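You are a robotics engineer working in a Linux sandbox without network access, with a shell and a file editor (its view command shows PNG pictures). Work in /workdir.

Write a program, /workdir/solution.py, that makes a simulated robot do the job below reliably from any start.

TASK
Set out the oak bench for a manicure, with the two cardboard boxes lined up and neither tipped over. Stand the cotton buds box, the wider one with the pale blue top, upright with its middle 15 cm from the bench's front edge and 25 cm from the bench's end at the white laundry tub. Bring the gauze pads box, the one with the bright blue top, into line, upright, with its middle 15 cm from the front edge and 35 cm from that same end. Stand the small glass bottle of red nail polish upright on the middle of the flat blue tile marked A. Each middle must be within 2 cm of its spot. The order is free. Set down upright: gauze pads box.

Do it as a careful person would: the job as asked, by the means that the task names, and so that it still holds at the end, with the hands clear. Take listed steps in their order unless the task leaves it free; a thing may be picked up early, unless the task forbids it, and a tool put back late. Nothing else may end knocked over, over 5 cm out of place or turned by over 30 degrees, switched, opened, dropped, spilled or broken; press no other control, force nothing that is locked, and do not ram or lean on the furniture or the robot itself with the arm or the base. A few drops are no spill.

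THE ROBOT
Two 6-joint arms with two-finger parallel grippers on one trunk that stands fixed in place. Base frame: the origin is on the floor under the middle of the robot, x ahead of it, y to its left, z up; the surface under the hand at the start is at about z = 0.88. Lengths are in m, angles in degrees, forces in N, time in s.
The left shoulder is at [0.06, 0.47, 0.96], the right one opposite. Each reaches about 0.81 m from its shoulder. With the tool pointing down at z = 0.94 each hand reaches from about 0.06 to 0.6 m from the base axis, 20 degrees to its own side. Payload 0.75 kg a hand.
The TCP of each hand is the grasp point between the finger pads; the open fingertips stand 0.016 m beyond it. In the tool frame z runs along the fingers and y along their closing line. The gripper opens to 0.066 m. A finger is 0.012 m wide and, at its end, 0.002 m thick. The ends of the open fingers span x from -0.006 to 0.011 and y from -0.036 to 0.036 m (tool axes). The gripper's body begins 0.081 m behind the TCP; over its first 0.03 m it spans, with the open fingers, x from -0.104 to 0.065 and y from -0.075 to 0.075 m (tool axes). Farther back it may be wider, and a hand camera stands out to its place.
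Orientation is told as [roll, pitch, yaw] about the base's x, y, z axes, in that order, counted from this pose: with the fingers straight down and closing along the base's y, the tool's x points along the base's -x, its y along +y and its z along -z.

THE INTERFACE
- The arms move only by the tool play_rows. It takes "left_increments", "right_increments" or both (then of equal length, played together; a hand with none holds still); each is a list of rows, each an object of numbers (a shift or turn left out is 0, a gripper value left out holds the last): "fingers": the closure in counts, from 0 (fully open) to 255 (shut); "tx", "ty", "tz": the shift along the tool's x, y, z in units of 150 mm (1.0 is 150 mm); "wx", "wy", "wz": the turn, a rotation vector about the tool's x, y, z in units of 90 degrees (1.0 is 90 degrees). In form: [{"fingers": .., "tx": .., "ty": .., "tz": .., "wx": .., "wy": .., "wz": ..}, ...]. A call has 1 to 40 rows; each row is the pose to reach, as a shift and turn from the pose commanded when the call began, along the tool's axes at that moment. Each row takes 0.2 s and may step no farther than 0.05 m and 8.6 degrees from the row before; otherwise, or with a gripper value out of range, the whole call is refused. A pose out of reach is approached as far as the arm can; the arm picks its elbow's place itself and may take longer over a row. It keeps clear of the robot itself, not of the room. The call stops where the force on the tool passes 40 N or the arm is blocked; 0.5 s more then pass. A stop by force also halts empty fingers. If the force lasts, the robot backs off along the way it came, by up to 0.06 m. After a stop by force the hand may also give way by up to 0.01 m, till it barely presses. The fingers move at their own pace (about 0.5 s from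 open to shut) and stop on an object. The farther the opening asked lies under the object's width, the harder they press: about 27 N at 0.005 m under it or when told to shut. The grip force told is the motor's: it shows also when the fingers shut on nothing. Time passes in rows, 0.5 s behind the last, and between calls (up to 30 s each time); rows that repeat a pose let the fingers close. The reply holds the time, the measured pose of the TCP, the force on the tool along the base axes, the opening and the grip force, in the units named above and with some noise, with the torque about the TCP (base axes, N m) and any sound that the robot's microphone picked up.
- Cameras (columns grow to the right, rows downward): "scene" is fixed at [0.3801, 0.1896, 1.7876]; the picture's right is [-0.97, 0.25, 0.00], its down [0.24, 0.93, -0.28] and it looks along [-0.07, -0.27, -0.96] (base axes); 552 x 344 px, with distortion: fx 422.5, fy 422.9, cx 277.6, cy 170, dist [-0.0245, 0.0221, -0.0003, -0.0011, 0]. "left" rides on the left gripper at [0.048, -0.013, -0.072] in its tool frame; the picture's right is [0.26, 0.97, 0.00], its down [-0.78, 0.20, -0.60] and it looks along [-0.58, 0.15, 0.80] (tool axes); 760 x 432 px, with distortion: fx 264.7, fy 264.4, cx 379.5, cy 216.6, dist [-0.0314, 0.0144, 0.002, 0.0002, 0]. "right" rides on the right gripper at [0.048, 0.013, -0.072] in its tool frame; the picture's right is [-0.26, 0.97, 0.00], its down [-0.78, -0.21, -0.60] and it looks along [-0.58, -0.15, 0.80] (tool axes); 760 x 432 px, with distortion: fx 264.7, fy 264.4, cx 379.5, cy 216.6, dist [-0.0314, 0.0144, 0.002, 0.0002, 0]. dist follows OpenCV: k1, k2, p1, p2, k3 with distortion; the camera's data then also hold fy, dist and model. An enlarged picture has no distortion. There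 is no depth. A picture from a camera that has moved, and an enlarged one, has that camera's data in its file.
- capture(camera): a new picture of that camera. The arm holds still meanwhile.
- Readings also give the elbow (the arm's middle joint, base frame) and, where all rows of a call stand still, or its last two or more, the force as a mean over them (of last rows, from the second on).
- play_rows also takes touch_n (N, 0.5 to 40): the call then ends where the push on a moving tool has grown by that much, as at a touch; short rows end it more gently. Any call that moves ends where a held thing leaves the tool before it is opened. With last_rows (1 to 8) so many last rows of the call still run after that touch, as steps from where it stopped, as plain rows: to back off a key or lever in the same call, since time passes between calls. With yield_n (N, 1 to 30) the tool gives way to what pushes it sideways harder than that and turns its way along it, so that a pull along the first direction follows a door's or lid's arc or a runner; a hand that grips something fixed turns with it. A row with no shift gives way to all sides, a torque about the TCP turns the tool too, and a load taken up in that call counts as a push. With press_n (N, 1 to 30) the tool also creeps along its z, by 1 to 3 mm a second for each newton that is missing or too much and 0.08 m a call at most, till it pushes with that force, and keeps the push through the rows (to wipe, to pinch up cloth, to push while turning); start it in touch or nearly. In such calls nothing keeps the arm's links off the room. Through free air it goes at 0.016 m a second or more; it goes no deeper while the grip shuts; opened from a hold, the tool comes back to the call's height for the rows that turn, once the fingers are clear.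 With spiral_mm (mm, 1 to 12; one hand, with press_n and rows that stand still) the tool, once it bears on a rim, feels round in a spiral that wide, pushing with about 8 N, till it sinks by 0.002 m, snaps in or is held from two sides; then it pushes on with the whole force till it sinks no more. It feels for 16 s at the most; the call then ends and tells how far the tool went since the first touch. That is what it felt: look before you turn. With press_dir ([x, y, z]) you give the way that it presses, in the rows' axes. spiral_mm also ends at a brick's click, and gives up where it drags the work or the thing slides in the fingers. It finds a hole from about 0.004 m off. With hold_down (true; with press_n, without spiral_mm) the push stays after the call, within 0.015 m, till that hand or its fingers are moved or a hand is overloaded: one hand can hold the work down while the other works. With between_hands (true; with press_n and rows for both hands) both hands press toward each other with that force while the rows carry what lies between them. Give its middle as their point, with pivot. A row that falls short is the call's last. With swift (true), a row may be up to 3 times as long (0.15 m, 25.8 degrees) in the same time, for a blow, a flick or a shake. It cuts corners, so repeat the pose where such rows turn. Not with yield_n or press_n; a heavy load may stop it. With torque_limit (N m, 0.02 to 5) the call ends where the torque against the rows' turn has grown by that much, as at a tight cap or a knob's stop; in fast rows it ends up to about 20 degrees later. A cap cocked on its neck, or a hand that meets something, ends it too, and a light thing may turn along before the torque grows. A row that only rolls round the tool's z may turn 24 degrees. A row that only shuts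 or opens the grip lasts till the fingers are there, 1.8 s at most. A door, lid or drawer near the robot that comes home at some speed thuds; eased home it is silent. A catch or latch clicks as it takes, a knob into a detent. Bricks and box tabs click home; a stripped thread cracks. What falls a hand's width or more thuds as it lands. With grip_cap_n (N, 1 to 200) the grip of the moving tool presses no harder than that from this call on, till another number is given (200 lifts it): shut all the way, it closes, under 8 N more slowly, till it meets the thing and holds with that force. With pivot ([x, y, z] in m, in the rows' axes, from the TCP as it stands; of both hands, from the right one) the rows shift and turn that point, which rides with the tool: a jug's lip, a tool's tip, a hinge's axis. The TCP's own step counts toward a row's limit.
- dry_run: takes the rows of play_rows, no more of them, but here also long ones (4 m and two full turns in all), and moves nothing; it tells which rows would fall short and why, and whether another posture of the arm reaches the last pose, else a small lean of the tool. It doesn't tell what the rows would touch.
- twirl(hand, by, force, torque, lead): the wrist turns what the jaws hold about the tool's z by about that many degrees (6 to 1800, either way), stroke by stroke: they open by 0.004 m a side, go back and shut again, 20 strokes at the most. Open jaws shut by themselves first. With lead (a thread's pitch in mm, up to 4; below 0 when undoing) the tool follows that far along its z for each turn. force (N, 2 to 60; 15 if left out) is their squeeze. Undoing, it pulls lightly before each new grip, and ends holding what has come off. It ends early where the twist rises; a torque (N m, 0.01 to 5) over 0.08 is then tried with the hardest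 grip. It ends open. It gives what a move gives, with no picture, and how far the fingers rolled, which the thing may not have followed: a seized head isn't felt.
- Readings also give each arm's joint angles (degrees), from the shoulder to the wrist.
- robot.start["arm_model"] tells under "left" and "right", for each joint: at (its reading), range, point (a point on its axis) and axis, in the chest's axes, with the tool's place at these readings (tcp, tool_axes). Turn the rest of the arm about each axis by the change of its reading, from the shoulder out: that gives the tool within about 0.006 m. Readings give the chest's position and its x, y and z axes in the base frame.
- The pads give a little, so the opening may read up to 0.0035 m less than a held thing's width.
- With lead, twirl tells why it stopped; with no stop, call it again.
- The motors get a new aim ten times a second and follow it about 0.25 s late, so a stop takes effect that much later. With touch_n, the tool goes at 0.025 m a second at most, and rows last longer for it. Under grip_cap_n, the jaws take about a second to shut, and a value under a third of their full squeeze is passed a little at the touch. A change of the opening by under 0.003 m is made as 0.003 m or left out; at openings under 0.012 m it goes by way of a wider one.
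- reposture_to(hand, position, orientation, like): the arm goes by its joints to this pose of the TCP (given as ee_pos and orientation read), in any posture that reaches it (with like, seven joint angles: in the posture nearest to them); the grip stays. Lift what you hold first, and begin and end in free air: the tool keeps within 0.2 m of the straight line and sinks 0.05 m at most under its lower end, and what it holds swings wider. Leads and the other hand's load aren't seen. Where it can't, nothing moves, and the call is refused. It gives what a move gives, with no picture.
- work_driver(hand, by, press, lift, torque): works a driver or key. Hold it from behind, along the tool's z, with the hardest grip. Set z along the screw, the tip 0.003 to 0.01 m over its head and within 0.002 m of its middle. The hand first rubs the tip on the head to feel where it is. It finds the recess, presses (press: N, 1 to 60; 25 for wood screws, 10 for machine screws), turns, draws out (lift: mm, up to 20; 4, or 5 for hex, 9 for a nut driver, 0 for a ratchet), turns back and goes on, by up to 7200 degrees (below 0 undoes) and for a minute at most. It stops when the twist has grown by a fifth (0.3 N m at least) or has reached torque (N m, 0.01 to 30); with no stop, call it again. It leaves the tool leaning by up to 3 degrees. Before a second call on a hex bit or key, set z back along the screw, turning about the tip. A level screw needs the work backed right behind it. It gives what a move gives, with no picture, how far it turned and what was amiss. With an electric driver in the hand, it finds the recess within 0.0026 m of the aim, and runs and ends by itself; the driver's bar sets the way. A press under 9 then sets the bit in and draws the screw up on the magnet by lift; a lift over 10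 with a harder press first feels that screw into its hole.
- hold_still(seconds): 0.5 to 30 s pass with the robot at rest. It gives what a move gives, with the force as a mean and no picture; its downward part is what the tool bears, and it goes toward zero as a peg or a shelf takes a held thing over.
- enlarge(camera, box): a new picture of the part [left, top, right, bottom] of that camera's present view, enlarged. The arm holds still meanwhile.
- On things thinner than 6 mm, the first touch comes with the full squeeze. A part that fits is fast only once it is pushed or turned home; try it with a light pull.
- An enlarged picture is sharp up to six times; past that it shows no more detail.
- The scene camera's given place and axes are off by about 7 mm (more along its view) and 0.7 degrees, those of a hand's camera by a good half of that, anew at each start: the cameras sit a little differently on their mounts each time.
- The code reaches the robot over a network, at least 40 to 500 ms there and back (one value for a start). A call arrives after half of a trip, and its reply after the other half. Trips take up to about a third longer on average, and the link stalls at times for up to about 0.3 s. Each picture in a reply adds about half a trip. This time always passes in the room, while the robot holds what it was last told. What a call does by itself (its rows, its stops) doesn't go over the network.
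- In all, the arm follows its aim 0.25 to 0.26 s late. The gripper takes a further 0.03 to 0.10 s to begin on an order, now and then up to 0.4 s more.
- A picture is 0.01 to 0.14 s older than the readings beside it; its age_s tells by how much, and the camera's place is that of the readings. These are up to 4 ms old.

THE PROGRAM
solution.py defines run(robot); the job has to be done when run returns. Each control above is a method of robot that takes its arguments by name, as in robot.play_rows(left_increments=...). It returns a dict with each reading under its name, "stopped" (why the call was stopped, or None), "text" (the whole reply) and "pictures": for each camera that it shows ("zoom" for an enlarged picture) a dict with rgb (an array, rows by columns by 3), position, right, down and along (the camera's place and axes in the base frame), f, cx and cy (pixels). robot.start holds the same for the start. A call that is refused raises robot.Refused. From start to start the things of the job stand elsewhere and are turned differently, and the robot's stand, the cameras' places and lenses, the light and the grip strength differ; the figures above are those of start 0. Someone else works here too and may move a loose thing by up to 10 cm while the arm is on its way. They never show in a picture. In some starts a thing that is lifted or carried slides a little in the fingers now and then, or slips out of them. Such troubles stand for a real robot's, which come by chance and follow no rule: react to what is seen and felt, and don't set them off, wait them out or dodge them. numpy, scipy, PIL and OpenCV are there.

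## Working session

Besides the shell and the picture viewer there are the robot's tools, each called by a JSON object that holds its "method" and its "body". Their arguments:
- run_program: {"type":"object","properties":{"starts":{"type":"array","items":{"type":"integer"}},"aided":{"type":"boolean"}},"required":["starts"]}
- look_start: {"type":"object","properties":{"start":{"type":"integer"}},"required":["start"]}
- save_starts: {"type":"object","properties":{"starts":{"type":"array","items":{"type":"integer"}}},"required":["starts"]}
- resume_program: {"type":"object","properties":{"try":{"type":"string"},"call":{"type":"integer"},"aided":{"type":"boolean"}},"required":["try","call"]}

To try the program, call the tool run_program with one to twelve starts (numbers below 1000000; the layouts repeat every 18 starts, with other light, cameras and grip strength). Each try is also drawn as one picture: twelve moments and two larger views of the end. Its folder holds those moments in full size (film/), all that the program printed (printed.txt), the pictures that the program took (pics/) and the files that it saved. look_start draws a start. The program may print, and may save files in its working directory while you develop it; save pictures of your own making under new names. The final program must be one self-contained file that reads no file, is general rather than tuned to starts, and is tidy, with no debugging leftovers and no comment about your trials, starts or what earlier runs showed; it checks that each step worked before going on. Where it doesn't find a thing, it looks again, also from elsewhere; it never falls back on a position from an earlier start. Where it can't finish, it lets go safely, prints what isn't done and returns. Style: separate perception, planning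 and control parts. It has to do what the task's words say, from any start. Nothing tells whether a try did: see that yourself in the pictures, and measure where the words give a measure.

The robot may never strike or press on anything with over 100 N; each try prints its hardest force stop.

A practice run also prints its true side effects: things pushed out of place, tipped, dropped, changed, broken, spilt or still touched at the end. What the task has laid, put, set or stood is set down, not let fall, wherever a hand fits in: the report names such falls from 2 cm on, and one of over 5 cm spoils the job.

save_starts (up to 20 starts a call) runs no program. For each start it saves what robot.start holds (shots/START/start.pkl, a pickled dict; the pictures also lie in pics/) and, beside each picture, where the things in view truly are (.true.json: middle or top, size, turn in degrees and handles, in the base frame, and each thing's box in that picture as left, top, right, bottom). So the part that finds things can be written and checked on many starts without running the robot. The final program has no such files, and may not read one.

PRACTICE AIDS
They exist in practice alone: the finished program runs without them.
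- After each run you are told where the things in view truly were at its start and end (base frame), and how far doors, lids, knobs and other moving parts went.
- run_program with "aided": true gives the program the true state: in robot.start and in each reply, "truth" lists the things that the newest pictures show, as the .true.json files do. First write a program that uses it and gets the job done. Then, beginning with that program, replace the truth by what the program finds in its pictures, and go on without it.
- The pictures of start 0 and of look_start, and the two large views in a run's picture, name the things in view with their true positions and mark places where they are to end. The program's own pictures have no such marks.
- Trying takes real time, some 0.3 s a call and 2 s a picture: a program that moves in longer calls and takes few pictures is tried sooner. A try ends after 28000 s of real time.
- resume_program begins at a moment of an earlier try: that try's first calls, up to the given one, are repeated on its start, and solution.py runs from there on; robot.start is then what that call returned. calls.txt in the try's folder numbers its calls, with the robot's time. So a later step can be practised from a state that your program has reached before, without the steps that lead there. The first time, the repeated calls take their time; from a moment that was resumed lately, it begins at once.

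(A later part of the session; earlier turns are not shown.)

{"method": "run_program", "body": {"starts": [52,85,50,11,89,90,91,92,93,94,95,96]}}

```text
start 52: the program ran to its end; ended at 179 s after 120 calls; force stops 0; side effects: none; picture: runs/025_start52/film.png
truly, at the start (base frame, m): cotton buds box middle [0.454, 0.177, 0.92], turned -90.0 degrees; oak bench top [0.6, 0.6, 0.88], turned -90.0 degrees; gauze pads box middle [0.433, 0.316, 0.922], turned -90.0 degrees; nail polish bottle middle [0.548, 0.0, 0.915], turned -90.0 degrees; bath letter tile middle [0.639, 0.123, 0.887], turned 158.0 degrees; baby bib middle [0.622, 0.273, 0.881], its own corners [[0.53, 0.178, 0.881], [0.697, 0.167, 0.881], [0.71, 0.363, 0.881], [0.543, 0.374, 0.881]], 100% lying open; washing sponge middle [0.615, 0.43, 0.897]; lid middle [0.548, 0.0, 0.937], turned -90.0 degrees; tablet tin lid middle [0.625, 0.53, 0.919], turned to -0.0 degrees (shut 0.0, open 125.0); tablet tin middle [0.625, 0.53, 0.897], turned -94.0 degrees; ultraviolet sanitiser door middle [0.749, 0.358, 0.97], turned to 0.0 degrees (shut 0.0, open 110.0); teething ring middle [0.615, 0.645, 0.887], turned -90.0 degrees; label printer power button middle [0.782, 0.123, 0.936], slid to -0.0 (shut 0.0, open 0.002)
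truly, at the end (base frame, m): cotton buds box middle [0.411, -0.065, 0.92], turned -91.0 degrees; oak bench top [0.6, 0.6, 0.88], turned -90.0 degrees; gauze pads box middle [0.411, 0.035, 0.922], turned -90.0 degrees; nail polish bottle middle [0.639, 0.123, 0.929], turned -78.0 degrees; bath letter tile middle [0.641, 0.122, 0.887], turned 157.0 degrees; tablet tin lid middle [0.625, 0.53, 0.919], turned to -0.0 degrees (shut 0.0, open 125.0); washing sponge middle [0.615, 0.43, 0.897]; tablet tin middle [0.625, 0.53, 0.897], turned -94.0 degrees; teething ring middle [0.615, 0.645, 0.887], turned -90.0 degrees; bottle teat middle [0.57, 0.73, 0.898], turned -90.0 degrees
truly, parts that move: tablet tin lid turns from 0 (shut) to 125 (open) degrees: -0 at the start, -0 to -0 on the way, -0 at the end; ultraviolet sanitiser door turns from 0 (shut) to 110 (open) degrees: 0 at the start, 0 to 0 on the way, 0 at the end; label printer power button slides from 0 (shut) to 2 (open) mm: -0 at the start, -0 to -0 on the way, -0 at the end; label printer print button slides from 0 (shut) to 2 (open) mm: -0 at the start, -0 to -0 on the way, -0 at the end; kettle switch turns from 0 (shut) to 14 (open) degrees: 0 at the start, 0 to 0 on the way, 0 at the end; label tape cover turns from 0 (shut) to 105 (open) degrees: -0 at the start, -0 to -0 on the way, -0 at the end; kettle lid turns from 0 (shut) to 82 (open) degrees: -0 at the start, -0 to -0 on the way, -0 at the end
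Setback: the cotton buds box no longer shows where the fingers took it.

start 85: the program ran to its end; ended at 129 s after 88 calls; force stops 0; side effects: none; picture: runs/025_start85/film.png
truly, at the start (base frame, m): cotton buds box middle [0.417, 0.029, 0.92], turned -90.0 degrees; oak bench top [0.55, 0.45, 0.88], turned -90.0 degrees; gauze pads box middle [0.357, 0.171, 0.922], turned -90.0 degrees; nail polish bottle middle [0.51, -0.169, 0.915], turned -90.0 degrees; bath letter tile middle [0.558, -0.037, 0.887], turned 26.0 degrees; lid middle [0.51, -0.169, 0.937], turned -90.0 degrees; baby bib middle [0.572, 0.123, 0.881], its own corners [[0.48, 0.028, 0.881], [0.647, 0.017, 0.881], [0.66, 0.213, 0.881], [0.493, 0.224, 0.881]], 100% lying open; washing sponge middle [0.565, 0.28, 0.897]; ultraviolet sanitiser start button middle [0.704, 0.148, 1.073], slid to -0.0 (shut 0.0, open 0.002); tablet tin lid middle [0.575, 0.38, 0.919], turned to -0.0 degrees (shut 0.0, open 125.0); ultraviolet sanitiser door middle [0.699, 0.208, 0.97], turned to 0.0 degrees (shut 0.0, open 110.0); tablet tin middle [0.575, 0.38, 0.897], turned -94.0 degrees; kettle switch middle [0.683, -0.327, 0.918], turned to 0.0 degrees (shut 0.0, open 14.0); label printer print button middle [0.732, -0.093, 0.936], slid to -0.0 (shut 0.0, open 0.002); label printer power button middle [0.732, -0.027, 0.936], slid to -0.0 (shut 0.0, open 0.002)
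truly, at the end (base frame, m): cotton buds box middle [0.361, -0.217, 0.92], turned -90.0 degrees; oak bench top [0.55, 0.45, 0.88], turned -90.0 degrees; gauze pads box middle [0.362, -0.11, 0.922], turned -91.0 degrees; nail polish bottle middle [0.559, -0.034, 0.929], turned -67.0 degrees; bath letter tile middle [0.559, -0.036, 0.887], turned 26.0 degrees; bottle teat middle [0.52, 0.58, 0.898], turned -90.0 degrees; lid middle [0.577, 0.67, 1.008], turned -30.0 degrees; teething ring middle [0.565, 0.495, 0.887], turned -90.0 degrees; tablet tin lid middle [0.575, 0.38, 0.919], turned to -0.0 degrees (shut 0.0, open 125.0); tablet tin middle [0.575, 0.38, 0.897], turned -94.0 degrees; baby bottle middle [0.577, 0.67, 0.938], turned -30.0 degrees; baby dummy middle [0.595, 0.59, 0.898], turned -60.0 degrees; washing sponge middle [0.565, 0.28, 0.897]
truly, parts that move: ultraviolet sanitiser start button slides from 0 (shut) to 2 (open) mm: -0 at the start, -0 to -0 on the way, -0 at the end; tablet tin lid turns from 0 (shut) to 125 (open) degrees: -0 at the start, -0 to -0 on the way, -0 at the end; ultraviolet sanitiser door turns from 0 (shut) to 110 (open) degrees: 0 at the start, 0 to 0 on the way, 0 at the end; kettle switch turns from 0 (shut) to 14 (open) degrees: 0 at the start, 0 to 0 on the way, 0 at the end; label printer print button slides from 0 (shut) to 2 (open) mm: -0 at the start, -0 to -0 on the way, -0 at the end; label printer power button slides from 0 (shut) to 2 (open) mm: -0 at the start, -0 to -0 on the way, -0 at the end; label tape cover turns from 0 (shut) to 105 (open) degrees: -0 at the start, -0 to -0 on the way, -0 at the end; kettle lid turns from 0 (shut) to 82 (open) degrees: -0 at the start, -0 to -0 on the way, -0 at the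 end

start 50: the program ran to its end; ended at 54 s after 33 calls; force stops 0; side effects: nail polish bottle/cap is still touched; picture: runs/025_start50/film.png
truly, at the start (base frame, m): cotton buds box middle [0.408, 0.029, 0.92], turned -90.0 degrees; gauze pads box middle [0.351, 0.098, 0.922], turned -90.0 degrees; nail polish bottle middle [0.526, -0.15, 0.915], turned -90.0 degrees; bath letter tile middle [0.557, -0.053, 0.887], turned -148.0 degrees; lid middle [0.577, 0.67, 1.008], turned -30.0 degrees; lid middle [0.565, 0.75, 1.008], turned -50.0 degrees; bottle teat middle [0.52, 0.58, 0.898], turned -90.0 degrees; baby bottle middle [0.577, 0.67, 0.938], turned -30.0 degrees; baby bottle middle [0.565, 0.75, 0.938], turned -50.0 degrees; lid middle [0.526, -0.15, 0.937], turned -90.0 degrees; baby dummy middle [0.595, 0.59, 0.898], turned -60.0 degrees; baby bottle middle [0.577, 0.84, 0.938], turned -70.0 degrees; baby muslin middle [0.361, 0.949, 0.881], its own corners [[0.195, 1.096, 0.88], [0.214, 0.794, 0.883], [0.517, 0.807, 0.881], [0.499, 1.109, 0.882]], 100% lying open; baby bottle middle [0.565, 0.92, 0.938], turned -90.0 degrees; tablet tin lid middle [0.575, 0.38, 0.919], turned to -0.0 degrees (shut 0.0, open 125.0); tablet tin middle [0.575, 0.38, 0.897], turned -94.0 degrees
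truly, at the end (base frame, m): cotton buds box middle [0.408, 0.029, 0.92], turned -90.0 degrees; gauze pads box middle [0.351, 0.098, 0.922], turned -90.0 degrees; nail polish bottle middle [0.578, -0.103, 0.915], turned -92.0 degrees; bath letter tile middle [0.501, -0.046, 0.887], turned -148.0 degrees; lid middle [0.578, -0.104, 0.938], turned -92.0 degrees; label printer print button middle [0.732, -0.093, 0.936], slid to -0.0 (shut 0.0, open 0.002); label printer power button middle [0.732, -0.027, 0.936], slid to -0.0 (shut 0.0, open 0.002); label printer middle [0.738, -0.06, 0.911], turned -90.0 degrees; label tape cover middle [0.782, -0.06, 0.946], turned to -0.0 degrees (shut 0.0, open 105.0); label tape roll middle [0.79, -0.06, 0.938], turned -90.0 degrees; baby bib middle [0.572, 0.123, 0.881], its own corners [[0.48, 0.028, 0.881], [0.647, 0.017, 0.881], [0.66, 0.213, 0.881], [0.493, 0.224, 0.881]], 100% lying open; kettle switch middle [0.683, -0.327, 0.918], turned to 0.0 degrees (shut 0.0, open 14.0); kettle base middle [0.78, -0.272, 0.891], turned -90.0 degrees; kettle middle [0.78, -0.303, 0.994], turned -90.0 degrees; kettle lid middle [0.781, -0.275, 1.095], turned to -0.0 degrees (shut 0.0, open 82.0); ultraviolet sanitiser start button middle [0.704, 0.148, 1.073], slid to -0.0 (shut 0.0, open 0.002)
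truly, parts that move: tablet tin lid turns from 0 (shut) to 125 (open) degrees: -0 at the start, -0 to -0 on the way, -0 at the end; kettle switch turns from 0 (shut) to 14 (open) degrees: 0 at the start, 0 to 0 on the way, 0 at the end; label printer print button slides from 0 (shut) to 2 (open) mm: -0 at the start, -0 to -0 on the way, -0 at the end; label printer power button slides from 0 (shut) to 2 (open) mm: -0 at the start, -0 to -0 on the way, -0 at the end; kettle lid turns from 0 (shut) to 82 (open) degrees: -0 at the start, -0 to -0 on the way, -0 at the end; label tape cover turns from 0 (shut) to 105 (open) degrees: -0 at the start, -0 to -0 on the way, -0 at the end; ultraviolet sanitiser start button slides from 0 (shut) to 2 (open) mm: -0 at the start, -0 to -0 on the way, -0 at the end; formula maker start button slides from 0 (shut) to 2 (open) mm: -0 at the start, -0 to -0 on the way, -0 at the end
Setback: the nail polish bottle no longer shows where the fingers took it.
es, fees = self._gates(move, start)
                  ~~~~~~~~~~~^^^^^^^^^^^^^
  File "solution.py", line 1176, in _gates
    sides = self.layout[TILE][2] + np.arange(4) * np.pi / 2
            ~~~~~~~~~~~^^^^^^
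KeyError: Thing(name='tile', shape='tile', size=(0.052, 0.052, 0.014), colour='bright')

start 11: the program ran to its end; ended at 320 s after 185 calls; force stops 0; side effects: none; picture: runs/025_start11/film.png
truly, at the start (base frame, m): cotton buds box middle [0.448, 0.115, 0.92], turned -90.0 degrees; gauze pads box middle [0.439, 0.238, 0.922], turned -90.0 degrees; nail polish bottle middle [0.55, -0.1, 0.915], turned -90.0 degrees; bath letter tile middle [0.625, 0.024, 0.887], turned -52.0 degrees; lid middle [0.55, -0.1, 0.937], turned -90.0 degrees; baby bib middle [0.622, 0.173, 0.881], its own corners [[0.53, 0.078, 0.881], [0.697, 0.067, 0.881], [0.711, 0.263, 0.881], [0.543, 0.274, 0.881]], 100% lying open; washing sponge middle [0.615, 0.33, 0.897]; tablet tin lid middle [0.625, 0.43, 0.919], turned to -0.0 degrees (shut 0.0, open 125.0); tablet tin middle [0.625, 0.43, 0.897], turned -94.0 degrees; ultraviolet sanitiser start button middle [0.754, 0.198, 1.073], slid to -0.0 (shut 0.0, open 0.002)
truly, at the end (base frame, m): cotton buds box middle [0.406, -0.163, 0.92], turned -90.0 degrees; gauze pads box middle [0.41, -0.058, 0.922], turned -91.0 degrees; nail polish bottle middle [0.629, 0.027, 0.929], turned -90.0 degrees; bath letter tile middle [0.626, 0.024, 0.887], turned -52.0 degrees; washing sponge middle [0.615, 0.33, 0.897]
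truly, parts that move: tablet tin lid turns from 0 (shut) to 125 (open) degrees: -0 at the start, -0 to -0 on the way, -0 at the end; ultraviolet sanitiser start button slides from 0 (shut) to 2 (open) mm: -0 at the start, -0 to -0 on the way, -0 at the end; kettle switch turns from 0 (shut) to 14 (open) degrees: 0 at the start, 0 to 0 on the way, 0 at the end; label printer print button slides from 0 (shut) to 2 (open) mm: -0 at the start, -0 to -0 on the way, -0 at the end; label printer power button slides from 0 (shut) to 2 (open) mm: -0 at the start, -0 to -0 on the way, -0 at the end; kettle lid turns from 0 (shut) to 82 (open) degrees: -0 at the start, -0 to -0 on the way, -0 at the end; label tape cover turns from 0 (shut) to 105 (open) degrees: -0 at the start, -0 to -0 on the way, -0 at the end; ultraviolet sanitiser door turns from 0 (shut) to 110 (open) degrees: 0 at the start, 0 to 0 on the way, 0 at the end
Setback: the nail polish bottle no longer shows where the fingers took it.
Setback: the cotton buds box no longer shows where the fingers took it.
Setback: the cotton buds box no longer shows where the fingers took it.

start 89: the program ran to its end; ended at 217 s after 124 calls; force stops 0; side effects: none; picture: runs/025_start89/film.png
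truly, at the start (base frame, m): cotton buds box middle [0.409, 0.011, 0.92], turned -90.0 degrees; gauze pads box middle [0.39, 0.138, 0.922], turned -90.0 degrees; nail polish bottle middle [0.51, -0.2, 0.915], turned -90.0 degrees; bath letter tile middle [0.486, -0.117, 0.887], turned -23.0 degrees; lid middle [0.51, -0.2, 0.937], turned -90.0 degrees; baby bib middle [0.572, 0.073, 0.881], its own corners [[0.48, -0.022, 0.881], [0.647, -0.033, 0.881], [0.66, 0.163, 0.881], [0.493, 0.174, 0.881]], 100% lying open; washing sponge middle [0.565, 0.23, 0.897]; kettle switch middle [0.683, -0.377, 0.918], turned to 0.0 degrees (shut 0.0, open 14.0); tablet tin lid middle [0.575, 0.33, 0.919], turned to -0.0 degrees (shut 0.0, open 125.0); tablet tin middle [0.575, 0.33, 0.897], turned -94.0 degrees; ultraviolet sanitiser door middle [0.699, 0.158, 0.97], turned to 0.0 degrees (shut 0.0, open 110.0)
truly, at the end (base frame, m): cotton buds box middle [0.361, -0.261, 0.92], turned -90.0 degrees; gauze pads box middle [0.362, -0.156, 0.922], turned -90.0 degrees; nail polish bottle middle [0.486, -0.116, 0.929], turned -81.0 degrees; bath letter tile middle [0.487, -0.117, 0.887], turned -23.0 degrees; lid middle [0.486, -0.116, 0.951], turned -81.0 degrees; washing sponge middle [0.565, 0.23, 0.897]
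truly, parts that move: kettle switch turns from 0 (shut) to 14 (open) degrees: 0 at the start, 0 to 0 on the way, 0 at the end; tablet tin lid turns from 0 (shut) to 125 (open) degrees: -0 at the start, -0 to -0 on the way, -0 at the end; ultraviolet sanitiser door turns from 0 (shut) to 110 (open) degrees: 0 at the start, 0 to 0 on the way, 0 at the end; label printer print button slides from 0 (shut) to 2 (open) mm: -0 at the start, -0 to -0 on the way, -0 at the end; label printer power button slides from 0 (shut) to 2 (open) mm: -0 at the start, -0 to -0 on the way, -0 at the end; label tape cover turns from 0 (shut) to 105 (open) degrees: -0 at the start, -0 to -0 on the way, -0 at the end; formula maker start button slides from 0 (shut) to 2 (open) mm: -0 at the start, -0 to -0 on the way, -0 at the end; ultraviolet sanitiser start button slides from 0 (shut) to 2 (open) mm: -0 at the start, -0 to -0 on the way, -0 at the end
Setback: the gauze pads box no longer shows where the fingers took it.

start 90: the program ran to its end; ended at 174 s after 97 calls; force stops 0; side effects: none; picture: runs/025_start90/film.png
truly, at the start (base frame, m): cotton buds box middle [0.393, 0.038, 0.92], turned -90.0 degrees; oak bench top [0.55, 0.45, 0.88], turned -90.0 degrees; gauze pads box middle [0.358, 0.174, 0.922], turned -90.0 degrees; nail polish bottle middle [0.491, -0.15, 0.915], turned -90.0 degrees; bath letter tile middle [0.581, -0.069, 0.887], turned 3.0 degrees; lid middle [0.491, -0.15, 0.937], turned -90.0 degrees; baby bib middle [0.572, 0.123, 0.881], its own corners [[0.48, 0.028, 0.881], [0.647, 0.017, 0.881], [0.66, 0.213, 0.881], [0.493, 0.224, 0.881]], 100% lying open; washing sponge middle [0.565, 0.28, 0.897]; kettle switch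 middle [0.683, -0.327, 0.918], turned to 0.0 degrees (shut 0.0, open 14.0); label printer print button middle [0.732, -0.093, 0.936], slid to -0.0 (shut 0.0, open 0.002); ultraviolet sanitiser start button middle [0.704, 0.148, 1.073], slid to -0.0 (shut 0.0, open 0.002)
truly, at the end (base frame, m): cotton buds box middle [0.363, -0.217, 0.92], turned -90.0 degrees; oak bench top [0.55, 0.45, 0.88], turned -90.0 degrees; gauze pads box middle [0.358, -0.114, 0.922], turned -90.0 degrees; nail polish bottle middle [0.581, -0.069, 0.929], turned -74.0 degrees; bath letter tile middle [0.582, -0.068, 0.887], turned 3.0 degrees; bottle teat middle [0.52, 0.58, 0.898], turned -90.0 degrees; lid middle [0.577, 0.67, 1.008], turned -30.0 degrees; teething ring middle [0.565, 0.495, 0.887], turned -90.0 degrees; tablet tin lid middle [0.575, 0.38, 0.919], turned to -0.0 degrees (shut 0.0, open 125.0); baby bottle middle [0.577, 0.67, 0.938], turned -30.0 degrees; tablet tin middle [0.575, 0.38, 0.897], turned -94.0 degrees; baby dummy middle [0.595, 0.59, 0.898], turned -60.0 degrees; baby bottle middle [0.565, 0.75, 0.938], turned -50.0 degrees; washing sponge middle [0.565, 0.28, 0.897]
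truly, parts that move: kettle switch turns from 0 (shut) to 14 (open) degrees: 0 at the start, 0 to 0 on the way, 0 at the end; label printer print button slides from 0 (shut) to 2 (open) mm: -0 at the start, -0 to -0 on the way, -0 at the end; ultraviolet sanitiser start button slides from 0 (shut) to 2 (open) mm: -0 at the start, -0 to -0 on the way, -0 at the end; tablet tin lid turns from 0 (shut) to 125 (open) degrees: -0 at the start, -0 to -0 on the way, -0 at the end; label printer power button slides from 0 (shut) to 2 (open) mm: -0 at the start, -0 to -0 on the way, -0 at the end; label tape cover turns from 0 (shut) to 105 (open) degrees: -0 at the start, -0 to -0 on the way, -0 at the end; kettle lid turns from 0 (shut) to 82 (open) degrees: -0 at the start, -0 to -0 on the way, -0 at the end; ultraviolet sanitiser door turns from 0 (shut) to 110 (open) degrees: 0 at the start, 0 to 0 on the way, 0 at the end
Setback: the cotton buds box does not show in front of the hand.

start 91: the program ran to its end; ended at 140 s after 86 calls; force stops 0; side effects: none; picture: runs/025_start91/film.png
truly, at the start (base frame, m): cotton buds box middle [0.423, 0.042, 0.92], turned -90.0 degrees; oak bench top [0.55, 0.45, 0.88], turned -90.0 degrees; gauze pads box middle [0.371, 0.135, 0.922], turned -90.0 degrees; nail polish bottle middle [0.529, -0.15, 0.915], turned -90.0 degrees; bath letter tile middle [0.513, -0.063, 0.887], turned -101.0 degrees; lid middle [0.529, -0.15, 0.937], turned -90.0 degrees; baby bib middle [0.572, 0.123, 0.881], its own corners [[0.48, 0.028, 0.881], [0.647, 0.017, 0.881], [0.661, 0.213, 0.881], [0.493, 0.224, 0.881]], 100% lying open; washing sponge middle [0.565, 0.28, 0.897]; kettle switch middle [0.683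, -0.328, 0.918], turned to 0.0 degrees (shut 0.0, open 14.0); tablet tin lid middle [0.575, 0.38, 0.919], turned to -0.0 degrees (shut 0.0, open 125.0); ultraviolet sanitiser door middle [0.699, 0.208, 0.97], turned to 0.0 degrees (shut 0.0, open 110.0); tablet tin middle [0.575, 0.38, 0.897], turned -94.0 degrees; kettle middle [0.78, -0.304, 0.994], turned -90.0 degrees; label printer power button middle [0.732, -0.027, 0.936], slid to -0.0 (shut 0.0, open 0.002); kettle base middle [0.78, -0.272, 0.891], turned -90.0 degrees
truly, at the end (base frame, m): cotton buds box middle [0.362, -0.215, 0.92], turned -91.0 degrees; oak bench top [0.55, 0.45, 0.88], turned -90.0 degrees; gauze pads box middle [0.365, -0.108, 0.922], turned -91.0 degrees; nail polish bottle middle [0.513, -0.063, 0.929], turned -83.0 degrees; bath letter tile middle [0.514, -0.063, 0.887], turned -101.0 degrees; teething ring middle [0.565, 0.495, 0.887], turned -90.0 degrees; tablet tin lid middle [0.575, 0.38, 0.919], turned to -0.0 degrees (shut 0.0, open 125.0); tablet tin middle [0.575, 0.38, 0.897], turned -94.0 degrees; washing sponge middle [0.565, 0.28, 0.897]
truly, parts that move: kettle switch turns from 0 (shut) to 14 (open) degrees: 0 at the start, 0 to 0 on the way, 0 at the end; tablet tin lid turns from 0 (shut) to 125 (open) degrees: -0 at the start, -0 to -0 on the way, -0 at the end; ultraviolet sanitiser door turns from 0 (shut) to 110 (open) degrees: 0 at the start, 0 to 0 on the way, 0 at the end; label printer power button slides from 0 (shut) to 2 (open) mm: -0 at the start, -0 to -0 on the way, -0 at the end; label tape cover turns from 0 (shut) to 105 (open) degrees: -0 at the start, -0 to -0 on the way, -0 at the end; label printer print button slides from 0 (shut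) to 2 (open) mm: -0 at the start, -0 to -0 on the way, -0 at the end; kettle lid turns from 0 (shut) to 82 (open) degrees: -0 at the start, -0 to -0 on the way, -0 at the end; ultraviolet sanitiser start button slides from 0 (shut) to 2 (open) mm: -0 at the start, -0 to -0 on the way, -0 at the end

start 92: the program ran to its end; ended at 204 s after 119 calls; force stops 0; side effects: none; picture: runs/025_start92/film.png
truly, at the start (base frame, m): cotton buds box middle [0.41, -0.022, 0.92], turned -90.0 degrees; oak bench top [0.55, 0.4, 0.88], turned -90.0 degrees; gauze pads box middle [0.352, 0.06, 0.922], turned -90.0 degrees; nail polish bottle middle [0.51, -0.222, 0.915], turned -90.0 degrees; bath letter tile middle [0.528, -0.11, 0.887], turned -36.0 degrees; lid middle [0.577, 0.62, 1.008], turned -30.0 degrees; lid middle [0.565, 0.7, 1.008], turned -50.0 degrees; baby bottle middle [0.577, 0.62, 0.938], turned -30.0 degrees; baby bottle middle [0.565, 0.7, 0.938], turned -50.0 degrees; bottle teat middle [0.52, 0.53, 0.898], turned -90.0 degrees; lid middle [0.51, -0.222, 0.937], turned -90.0 degrees; baby bottle middle [0.577, 0.79, 0.938], turned -70.0 degrees; baby dummy middle [0.595, 0.54, 0.898], turned -60.0 degrees; formula maker start button middle [0.654, 0.723, 1.112], slid to -0.0 (shut 0.0, open 0.002); teething ring middle [0.565, 0.445, 0.887], turned -90.0 degrees; baby muslin middle [0.361, 0.899, 0.881], its own corners [[0.195, 1.046, 0.88], [0.214, 0.744, 0.883], [0.517, 0.757, 0.881], [0.499, 1.059, 0.882]], 100% lying open
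truly, at the end (base frame, m): cotton buds box middle [0.363, -0.269, 0.92], turned -90.0 degrees; oak bench top [0.55, 0.4, 0.88], turned -90.0 degrees; gauze pads box middle [0.366, -0.16, 0.922], turned -89.0 degrees; nail polish bottle middle [0.527, -0.111, 0.929], turned -92.0 degrees; bath letter tile middle [0.528, -0.11, 0.887], turned -36.0 degrees; bottle teat middle [0.52, 0.53, 0.898], turned -90.0 degrees; lid middle [0.577, 0.62, 1.008], turned -30.0 degrees; lid middle [0.565, 0.7, 1.008], turned -50.0 degrees; teething ring middle [0.565, 0.445, 0.887], turned -90.0 degrees; baby bottle middle [0.577, 0.62, 0.938], turned -30.0 degrees; baby dummy middle [0.595, 0.54, 0.898], turned -60.0 degrees; tablet tin lid middle [0.575, 0.33, 0.919], turned to -0.0 degrees (shut 0.0, open 125.0); baby bottle middle [0.565, 0.7, 0.938], turned -50.0 degrees; tablet tin middle [0.575, 0.33, 0.897], turned -94.0 degrees; formula maker start button middle [0.654, 0.723, 1.112], slid to -0.0 (shut 0.0, open 0.002); lid middle [0.527, -0.111, 0.951], turned -92.0 degrees
truly, parts that move: formula maker start button slides from 0 (shut) to 2 (open) mm: -0 at the start, -0 to -0 on the way, -0 at the end; tablet tin lid turns from 0 (shut) to 125 (open) degrees: -0 at the start, -0 to -0 on the way, -0 at the end; kettle switch turns from 0 (shut) to 14 (open) degrees: 0 at the start, 0 to 0 on the way, 0 at the end; label printer print button slides from 0 (shut) to 2 (open) mm: -0 at the start, -0 to -0 on the way, -0 at the end; label printer power button slides from 0 (shut) to 2 (open) mm: -0 at the start, -0 to -0 on the way, -0 at the end; kettle lid turns from 0 (shut) to 82 (open) degrees: -0 at the start, -0 to -0 on the way, -0 at the end; label tape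 cover turns from 0 (shut) to 105 (open) degrees: -0 at the start, -0 to -0 on the way, -0 at the end; ultraviolet sanitiser start button slides from 0 (shut) to 2 (open) mm: -0 at the start, -0 to -0 on the way, -0 at the end
Setback: the nail polish bottle no longer shows where the fingers took it.
Setback: the nail polish bottle no longer shows where the fingers took it.

start 93: the program ran to its end; ended at 125 s after 84 calls; force stops 0; side effects: none; picture: runs/025_start93/film.png
truly, at the start (base frame, m): cotton buds box middle [0.394, -0.015, 0.92], turned -90.0 degrees; oak bench top [0.55, 0.4, 0.88], turned -90.0 degrees; gauze pads box middle [0.374, 0.112, 0.922], turned -90.0 degrees; nail polish bottle middle [0.497, -0.2, 0.915], turned -90.0 degrees; bath letter tile middle [0.568, -0.163, 0.887], turned 18.0 degrees; lid middle [0.497, -0.2, 0.937], turned -90.0 degrees; kettle switch middle [0.683, -0.377, 0.918], turned to 0.0 degrees (shut 0.0, open 14.0); baby bib middle [0.572, 0.073, 0.881], its own corners [[0.48, -0.022, 0.881], [0.647, -0.033, 0.881], [0.66, 0.163, 0.881], [0.493, 0.174, 0.881]], 100% lying open; washing sponge middle [0.565, 0.23, 0.897]; kettle middle [0.78, -0.353, 0.994], turned -90.0 degrees; ultraviolet sanitiser start button middle [0.704, 0.098, 1.073], slid to -0.0 (shut 0.0, open 0.002); tablet tin lid middle [0.575, 0.33, 0.919], turned to -0.0 degrees (shut 0.0, open 125.0); label printer print button middle [0.732, -0.143, 0.936], slid to -0.0 (shut 0.0, open 0.002); tablet tin middle [0.575, 0.33, 0.897], turned -94.0 degrees; ultraviolet sanitiser door middle [0.699, 0.158, 0.97], turned to 0.0 degrees (shut 0.0, open 110.0); kettle base middle [0.78, -0.322, 0.891], turned -90.0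 degrees
truly, at the end (base frame, m): cotton buds box middle [0.36, -0.263, 0.92], turned -90.0 degrees; oak bench top [0.55, 0.4, 0.88], turned -90.0 degrees; gauze pads box middle [0.361, -0.156, 0.922], turned -91.0 degrees; nail polish bottle middle [0.569, -0.162, 0.929], turned -91.0 degrees; bath letter tile middle [0.568, -0.163, 0.887], turned 18.0 degrees; bottle teat middle [0.52, 0.53, 0.898], turned -90.0 degrees; lid middle [0.577, 0.62, 1.008], turned -30.0 degrees; lid middle [0.565, 0.7, 1.008], turned -50.0 degrees; baby bottle middle [0.577, 0.62, 0.938], turned -30.0 degrees; teething ring middle [0.565, 0.445, 0.887], turned -90.0 degrees; baby dummy middle [0.595, 0.54, 0.898], turned -60.0 degrees; tablet tin lid middle [0.575, 0.33, 0.919], turned to -0.0 degrees (shut 0.0, open 125.0); baby bottle middle [0.565, 0.7, 0.938], turned -50.0 degrees; tablet tin middle [0.575, 0.33, 0.897], turned -94.0 degrees; lid middle [0.569, -0.162, 0.951], turned -91.0 degrees; washing sponge middle [0.565, 0.23, 0.897]
truly, parts that move: kettle switch turns from 0 (shut) to 14 (open) degrees: 0 at the start, 0 to 0 on the way, 0 at the end; ultraviolet sanitiser start button slides from 0 (shut) to 2 (open) mm: -0 at the start, -0 to -0 on the way, -0 at the end; tablet tin lid turns from 0 (shut) to 125 (open) degrees: -0 at the start, -0 to -0 on the way, -0 at the end; label printer print button slides from 0 (shut) to 2 (open) mm: -0 at the start, -0 to -0 on the way, -0 at the end; ultraviolet sanitiser door turns from 0 (shut) to 110 (open) degrees: 0 at the start, 0 to 0 on the way, 0 at the end; label printer power button slides from 0 (shut) to 2 (open) mm: -0 at the start, -0 to -0 on the way, -0 at the end; label tape cover turns from 0 (shut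) to 105 (open) degrees: -0 at the start, -0 to -0 on the way, -0 at the end

start 94: the program ran to its end; ended at 132 s after 86 calls; force stops 0; side effects: none; picture: runs/025_start94/film.png
truly, at the start (base frame, m): cotton buds box middle [0.41, 0.045, 0.92], turned -90.0 degrees; oak bench top [0.55, 0.45, 0.88], turned -90.0 degrees; gauze pads box middle [0.39, 0.184, 0.922], turned -90.0 degrees; nail polish bottle middle [0.529, -0.15, 0.915], turned -90.0 degrees; bath letter tile middle [0.607, -0.041, 0.887], turned 160.0 degrees; lid middle [0.529, -0.15, 0.937], turned -90.0 degrees; baby bib middle [0.572, 0.123, 0.881], its own corners [[0.48, 0.028, 0.881], [0.647, 0.017, 0.881], [0.66, 0.213, 0.881], [0.493, 0.224, 0.881]], 100% lying open; washing sponge middle [0.565, 0.28, 0.897]; ultraviolet sanitiser start button middle [0.704, 0.148, 1.073], slid to -0.0 (shut 0.0, open 0.002)
truly, at the end (base frame, m): cotton buds box middle [0.363, -0.219, 0.92], turned -90.0 degrees; gauze pads box middle [0.36, -0.111, 0.922], turned -90.0 degrees; nail polish bottle middle [0.602, -0.041, 0.929], turned -131.0 degrees; bath letter tile middle [0.608, -0.04, 0.887], turned 160.0 degrees; washing sponge middle [0.565, 0.28, 0.897]
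truly, parts that move: ultraviolet sanitiser start button slides from 0 (shut) to 2 (open) mm: -0 at the start, -0 to -0 on the way, -0 at the end; tablet tin lid turns from 0 (shut) to 125 (open) degrees: -0 at the start, -0 to -0 on the way, -0 at the end; kettle switch turns from 0 (shut) to 14 (open) degrees: 0 at the start, 0 to 0 on the way, 0 at the end; label printer print button slides from 0 (shut) to 2 (open) mm: -0 at the start, -0 to -0 on the way, -0 at the end; kettle lid turns from 0 (shut) to 82 (open) degrees: -0 at the start, -0 to -0 on the way, -0 at the end; label printer power button slides from 0 (shut) to 2 (open) mm: -0 at the start, -0 to -0 on the way, -0 at the end; label tape cover turns from 0 (shut) to 105 (open) degrees: -0 at the start, -0 to -0 on the way, -0 at the end; ultraviolet sanitiser door turns from 0 (shut) to 110 (open) degrees: 0 at the start, 0 to 0 on the way, 0 at the end

start 95: the program ran to its end; ended at 153 s after 105 calls; force stops 0; side effects: none; picture: runs/025_start95/film.png
truly, at the start (base frame, m): cotton buds box middle [0.393, 0.027, 0.92], turned -90.0 degrees; gauze pads box middle [0.378, 0.188, 0.922], turned -90.0 degrees; nail polish bottle middle [0.528, -0.15, 0.915], turned -90.0 degrees; bath letter tile middle [0.522, -0.057, 0.887], turned 158.0 degrees; lid middle [0.528, -0.15, 0.937], turned -90.0 degrees; baby bib middle [0.572, 0.123, 0.881], its own corners [[0.48, 0.028, 0.881], [0.647, 0.017, 0.881], [0.66, 0.213, 0.881], [0.493, 0.224, 0.881]], 100% lying open; kettle switch middle [0.683, -0.327, 0.918], turned to 0.0 degrees (shut 0.0, open 14.0); washing sponge middle [0.565, 0.28, 0.897]; label printer print button middle [0.732, -0.093, 0.936],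 slid to -0.0 (shut 0.0, open 0.002); ultraviolet sanitiser start button middle [0.704, 0.148, 1.073], slid to -0.0 (shut 0.0, open 0.002); kettle lid middle [0.781, -0.275, 1.095], turned to -0.0 degrees (shut 0.0, open 82.0); kettle middle [0.78, -0.303, 0.994], turned -90.0 degrees; label printer power button middle [0.732, -0.027, 0.936], slid to -0.0 (shut 0.0, open 0.002)
truly, at the end (base frame, m): cotton buds box middle [0.358, -0.209, 0.92], turned -91.0 degrees; gauze pads box middle [0.357, -0.105, 0.922], turned -90.0 degrees; nail polish bottle middle [0.524, -0.055, 0.929], turned -84.0 degrees; bath letter tile middle [0.524, -0.056, 0.887], turned 158.0 degrees; tablet tin lid middle [0.575, 0.38, 0.919], turned to -0.0 degrees (shut 0.0, open 125.0); tablet tin middle [0.575, 0.38, 0.897], turned -94.0 degrees; washing sponge middle [0.565, 0.28, 0.897]
truly, parts that move: kettle switch turns from 0 (shut) to 14 (open) degrees: 0 at the start, 0 to 0 on the way, 0 at the end; label printer print button slides from 0 (shut) to 2 (open) mm: -0 at the start, -0 to -0 on the way, -0 at the end; ultraviolet sanitiser start button slides from 0 (shut) to 2 (open) mm: -0 at the start, -0 to -0 on the way, -0 at the end; kettle lid turns from 0 (shut) to 82 (open) degrees: -0 at the start, -0 to -0 on the way, -0 at the end; label printer power button slides from 0 (shut) to 2 (open) mm: -0 at the start, -0 to -0 on the way, -0 at the end; tablet tin lid turns from 0 (shut) to 125 (open) degrees: -0 at the start, -0 to -0 on the way, -0 at the end; label tape cover turns from 0 (shut) to 105 (open) degrees: -0 at the start, -0 to -0 on the way, -0 at the end; ultraviolet sanitiser door turns from 0 (shut) to 110 (open) degrees: 0 at the start, 0 to 0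 on the way, 0 at the end
Setback: the cotton buds box no longer shows where the fingers took it.

start 96: the program ran to its end; ended at 130 s after 89 calls; force stops 0; side effects: none; picture: runs/025_start96/film.png
truly, at the start (base frame, m): cotton buds box middle [0.409, 0.066, 0.92], turned -90.0 degrees; gauze pads box middle [0.355, 0.098, 0.922], turned -90.0 degrees; nail polish bottle middle [0.51, -0.17, 0.915], turned -90.0 degrees; bath letter tile middle [0.46, -0.073, 0.887], turned 135.0 degrees; lid middle [0.51, -0.17, 0.937], turned -90.0 degrees; baby bib middle [0.572, 0.123, 0.881], its own corners [[0.48, 0.028, 0.881], [0.647, 0.017, 0.881], [0.66, 0.213, 0.881], [0.493, 0.224, 0.881]], 100% lying open; kettle switch middle [0.683, -0.327, 0.918], turned to 0.0 degrees (shut 0.0, open 14.0); washing sponge middle [0.565, 0.28, 0.897]; label printer print button middle [0.732, -0.093, 0.936], slid to -0.0 (shut 0.0, open 0.002)
truly, at the end (base frame, m): cotton buds box middle [0.366, -0.213, 0.92], turned -91.0 degrees; gauze pads box middle [0.363, -0.106, 0.922], turned -92.0 degrees; nail polish bottle middle [0.464, -0.072, 0.929], turned -79.0 degrees; bath letter tile middle [0.46, -0.073, 0.887], turned 135.0 degrees; lid middle [0.464, -0.072, 0.951], turned -79.0 degrees
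truly, parts that move: kettle switch turns from 0 (shut) to 14 (open) degrees: 0 at the start, 0 to 0 on the way, 0 at the end; label printer print button slides from 0 (shut) to 2 (open) mm: -0 at the start, -0 to -0 on the way, -0 at the end; tablet tin lid turns from 0 (shut) to 125 (open) degrees: -0 at the start, -0 to -0 on the way, -0 at the end; label printer power button slides from 0 (shut) to 2 (open) mm: -0 at the start, -0 to -0 on the way, -0 at the end; label tape cover turns from 0 (shut) to 105 (open) degrees: -0 at the start, -0 to -0 on the way, -0 at the end; kettle lid turns from 0 (shut) to 82 (open) degrees: -0 at the start, -0 to -0 on the way, -0 at the end; ultraviolet sanitiser door turns from 0 (shut) to 110 (open) degrees: 0 at the start, 0 to 0 on the way, 0 at the end; ultraviolet sanitiser start button slides from 0 (shut) to 2 (open) mm: -0 at the start, -0 to -0 on the way, -0 at the end
```

```bash
cd /workdir && ls && wc -l src/*.py && cat runs/025_start50/trace.txt | tail -60
```

```text
dev
pics
runs
shots
solution.py
src
start0
  204 src/00_head.py
  395 src/10_picture.py
  283 src/20_survey.py
   53 src/30_linkage.py
  301 src/40_plan.py
  148 src/50_arm.py
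  293 src/60_job.py
 1677 total
  #18 play r n10 t30.1 p[0.5788, -0.0906, 0.9608] o[0.3, -40.2, 37.1] F[-17.8, -13.4, -4.1] w0.0178 g8.1  
     err [-0.2, -1.0, -1.3] [-0.2, 0.3, -0.2]
  look9 scene Fcgt e[-3.4, 16.1, 7.2][-0.1, 0.1, -0.0] B(0.205,-0.451,-1) c(0.414,0.037,89) g(0.357,0.108,88) t(0.565,-0.053,30)
  HOLD [2.3, -0.0, 23.6] [0.0, -3.5, -0.0]
  look10 right t e[8.6, -11.4, -1.4][-0.3, 0.4, -0.2] B(0.205,-0.451,-1) c(0.414,0.038,89) g(0.357,0.109,88) t(0.565,-0.052,31)
  HOLD [2.3, -0.0, 23.6] [-0.0, -3.5, -0.0]
  look11 right t e[8.6, -11.5, -1.3][-0.2, 0.4, -0.2] B(0.205,-0.451,-1) c(0.414,0.038,89) g(0.357,0.109,88) t(0.565,-0.052,31)
PRINT Setback: the nail polish bottle no longer shows where the fingers took it.
CLEAR_HANDS
SET_DOWN
  #22 play r n5 t32.9 p[0.5725, -0.0929, 0.9568] o[-0.1, -43.9, 37.7] F[18.3, 13.7, 1.7] w0.0178 g8.3  
     err [-2.3, 0.3, 1.4] [0.0, -0.2, 0.3]
  #23 play r n2 t34.1 p[0.5723, -0.093, 0.9569] o[-0.1, -43.8, 37.7] F[4.2, 2.8, -4.7] w0.0655 g0.0  
  #24 play r n10 t36.7 p[0.5206, -0.1301, 1.032] o[-0.1, -43.6, 37.8] F[14.8, 11.6, 1.2] w0.0655 g0.0  
     err [-2.3, 0.9, -3.4] [-0.1, 0.2, 0.1]
SURVEY_BENCH
  #25 play r n17 t40.7 p[0.2802, -0.4223, 1.1193] o[0.0, 0.1, 0.3] F[10.3, 3.4, 4.6] w0.0655 g0.0  
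     err [0.2, -2.3, -0.7] [-0.0, 0.1, 0.3]
  look12 scene EFbcgt e[-4.2, 16.6, 6.3][-0.1, 0.1, 0.0] B(0.205,-0.451,-1) c(0.414,0.038,89) g(0.357,0.109,88) b(0.583,-0.098,47) t(0.565,-0.053,30)
PLAN nail polish bottle right lean40 grip[-6.4, 0.0, 56.7] [ 0.583 -0.098  0.618]->[ 0.565 -0.053  0.691] cost1.0 True
CLOSE_IN
  #27 play r n17 t45.1 p[0.5209, -0.1222, 1.024] o[0.1, -40.9, 35.6] F[1.7, 1.6, 7.4] w0.0655 g0.1  
     err [-0.9, 1.5, 3.6] [0.4, -0.2, 0.1]
  look13 right bt e[6.1, -9.5, -3.1][0.1, 1.0, 0.4] B(0.206,-0.453,-1) c(0.414,0.037,89) g(0.357,0.108,89) b(0.584,-0.102,38) t(0.565,-0.051,31)
  #29 play r n6 t47.2 p[0.5429, -0.1119, 0.9907] o[-0.9, -41.0, 36.1] F[-15.3, -10.4, -2.1] w0.0655 g0.1  
     err [-1.2, 4.4, 0.6] [0.2, -0.2, 0.4]
  look14 right bt e[7.4, -10.5, -3.6][0.5, 1.0, 0.4] B(0.205,-0.452,-1) c(0.414,0.038,89) g(0.356,0.109,89) b(0.584,-0.101,42) t(0.564,-0.050,31)
  #31 play r n8 t49.8 p[0.5711, -0.0939, 0.9395] o[-1.5, -40.4, 36.0] F[-15.2, -12.1, 0.8] w0.0655 g0.1  
     err [-0.0, 0.4, -0.8] [-0.2, -0.0, -0.0]
  look15 right b e[8.5, -11.1, -2.9][0.3, 0.8, 0.5] B(0.205,-0.452,-1) c(0.413,0.038,90) g(0.356,0.109,89) b(0.583,-0.100,43)
GRASP
  #33 play r n2 t54.2 p[0.5719, -0.0918, 0.9405] o[-1.2, -40.9, 36.0] F[-11.3, -7.6, 0.0] w0.0178 g8.7  
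  TAKEN [2.6, -0.0, 0.9]
CARRY
Traceback (most recent call last):
  File "solution.py", line 1722, in run
    try: _run(_Spy(robot))
         ~~~~^^^^^^^^^^^^^
  File "solution.py", line 1677, in run
    Job(robot).do()
    ~~~~~~~~~~~~~^^
  File "solution.py", line 1669, in do
    self.make(move)
    ~~~~~~~~~^^^^^^
  File "solution.py", line 1650, in make
    move = self.carry(move)
  File "solution.py", line 1700, in new
    r=old(self,*a,**k)
  File "solution.py", line 1580, in carry
    leg = self.planner().carry_way(move, here)[:1]
          ~~~~~~~~~~~~~~~~~~~~~~~~^^^^^^^^^^^^
  File "solution.py", line 1198, in carry_way
    gates, fees = self._gates(move, start)
                  ~~~~~~~~~~~^^^^^^^^^^^^^
  File "solution.py", line 1176, in _gates
    sides = self.layout[TILE][2] + np.arange(4) * np.pi / 2
            ~~~~~~~~~~~^^^^^^
KeyError: Thing(name='tile', shape='tile', size=(0.052, 0.052, 0.014), colour='bright')

cpu 5.9532328759999995
```

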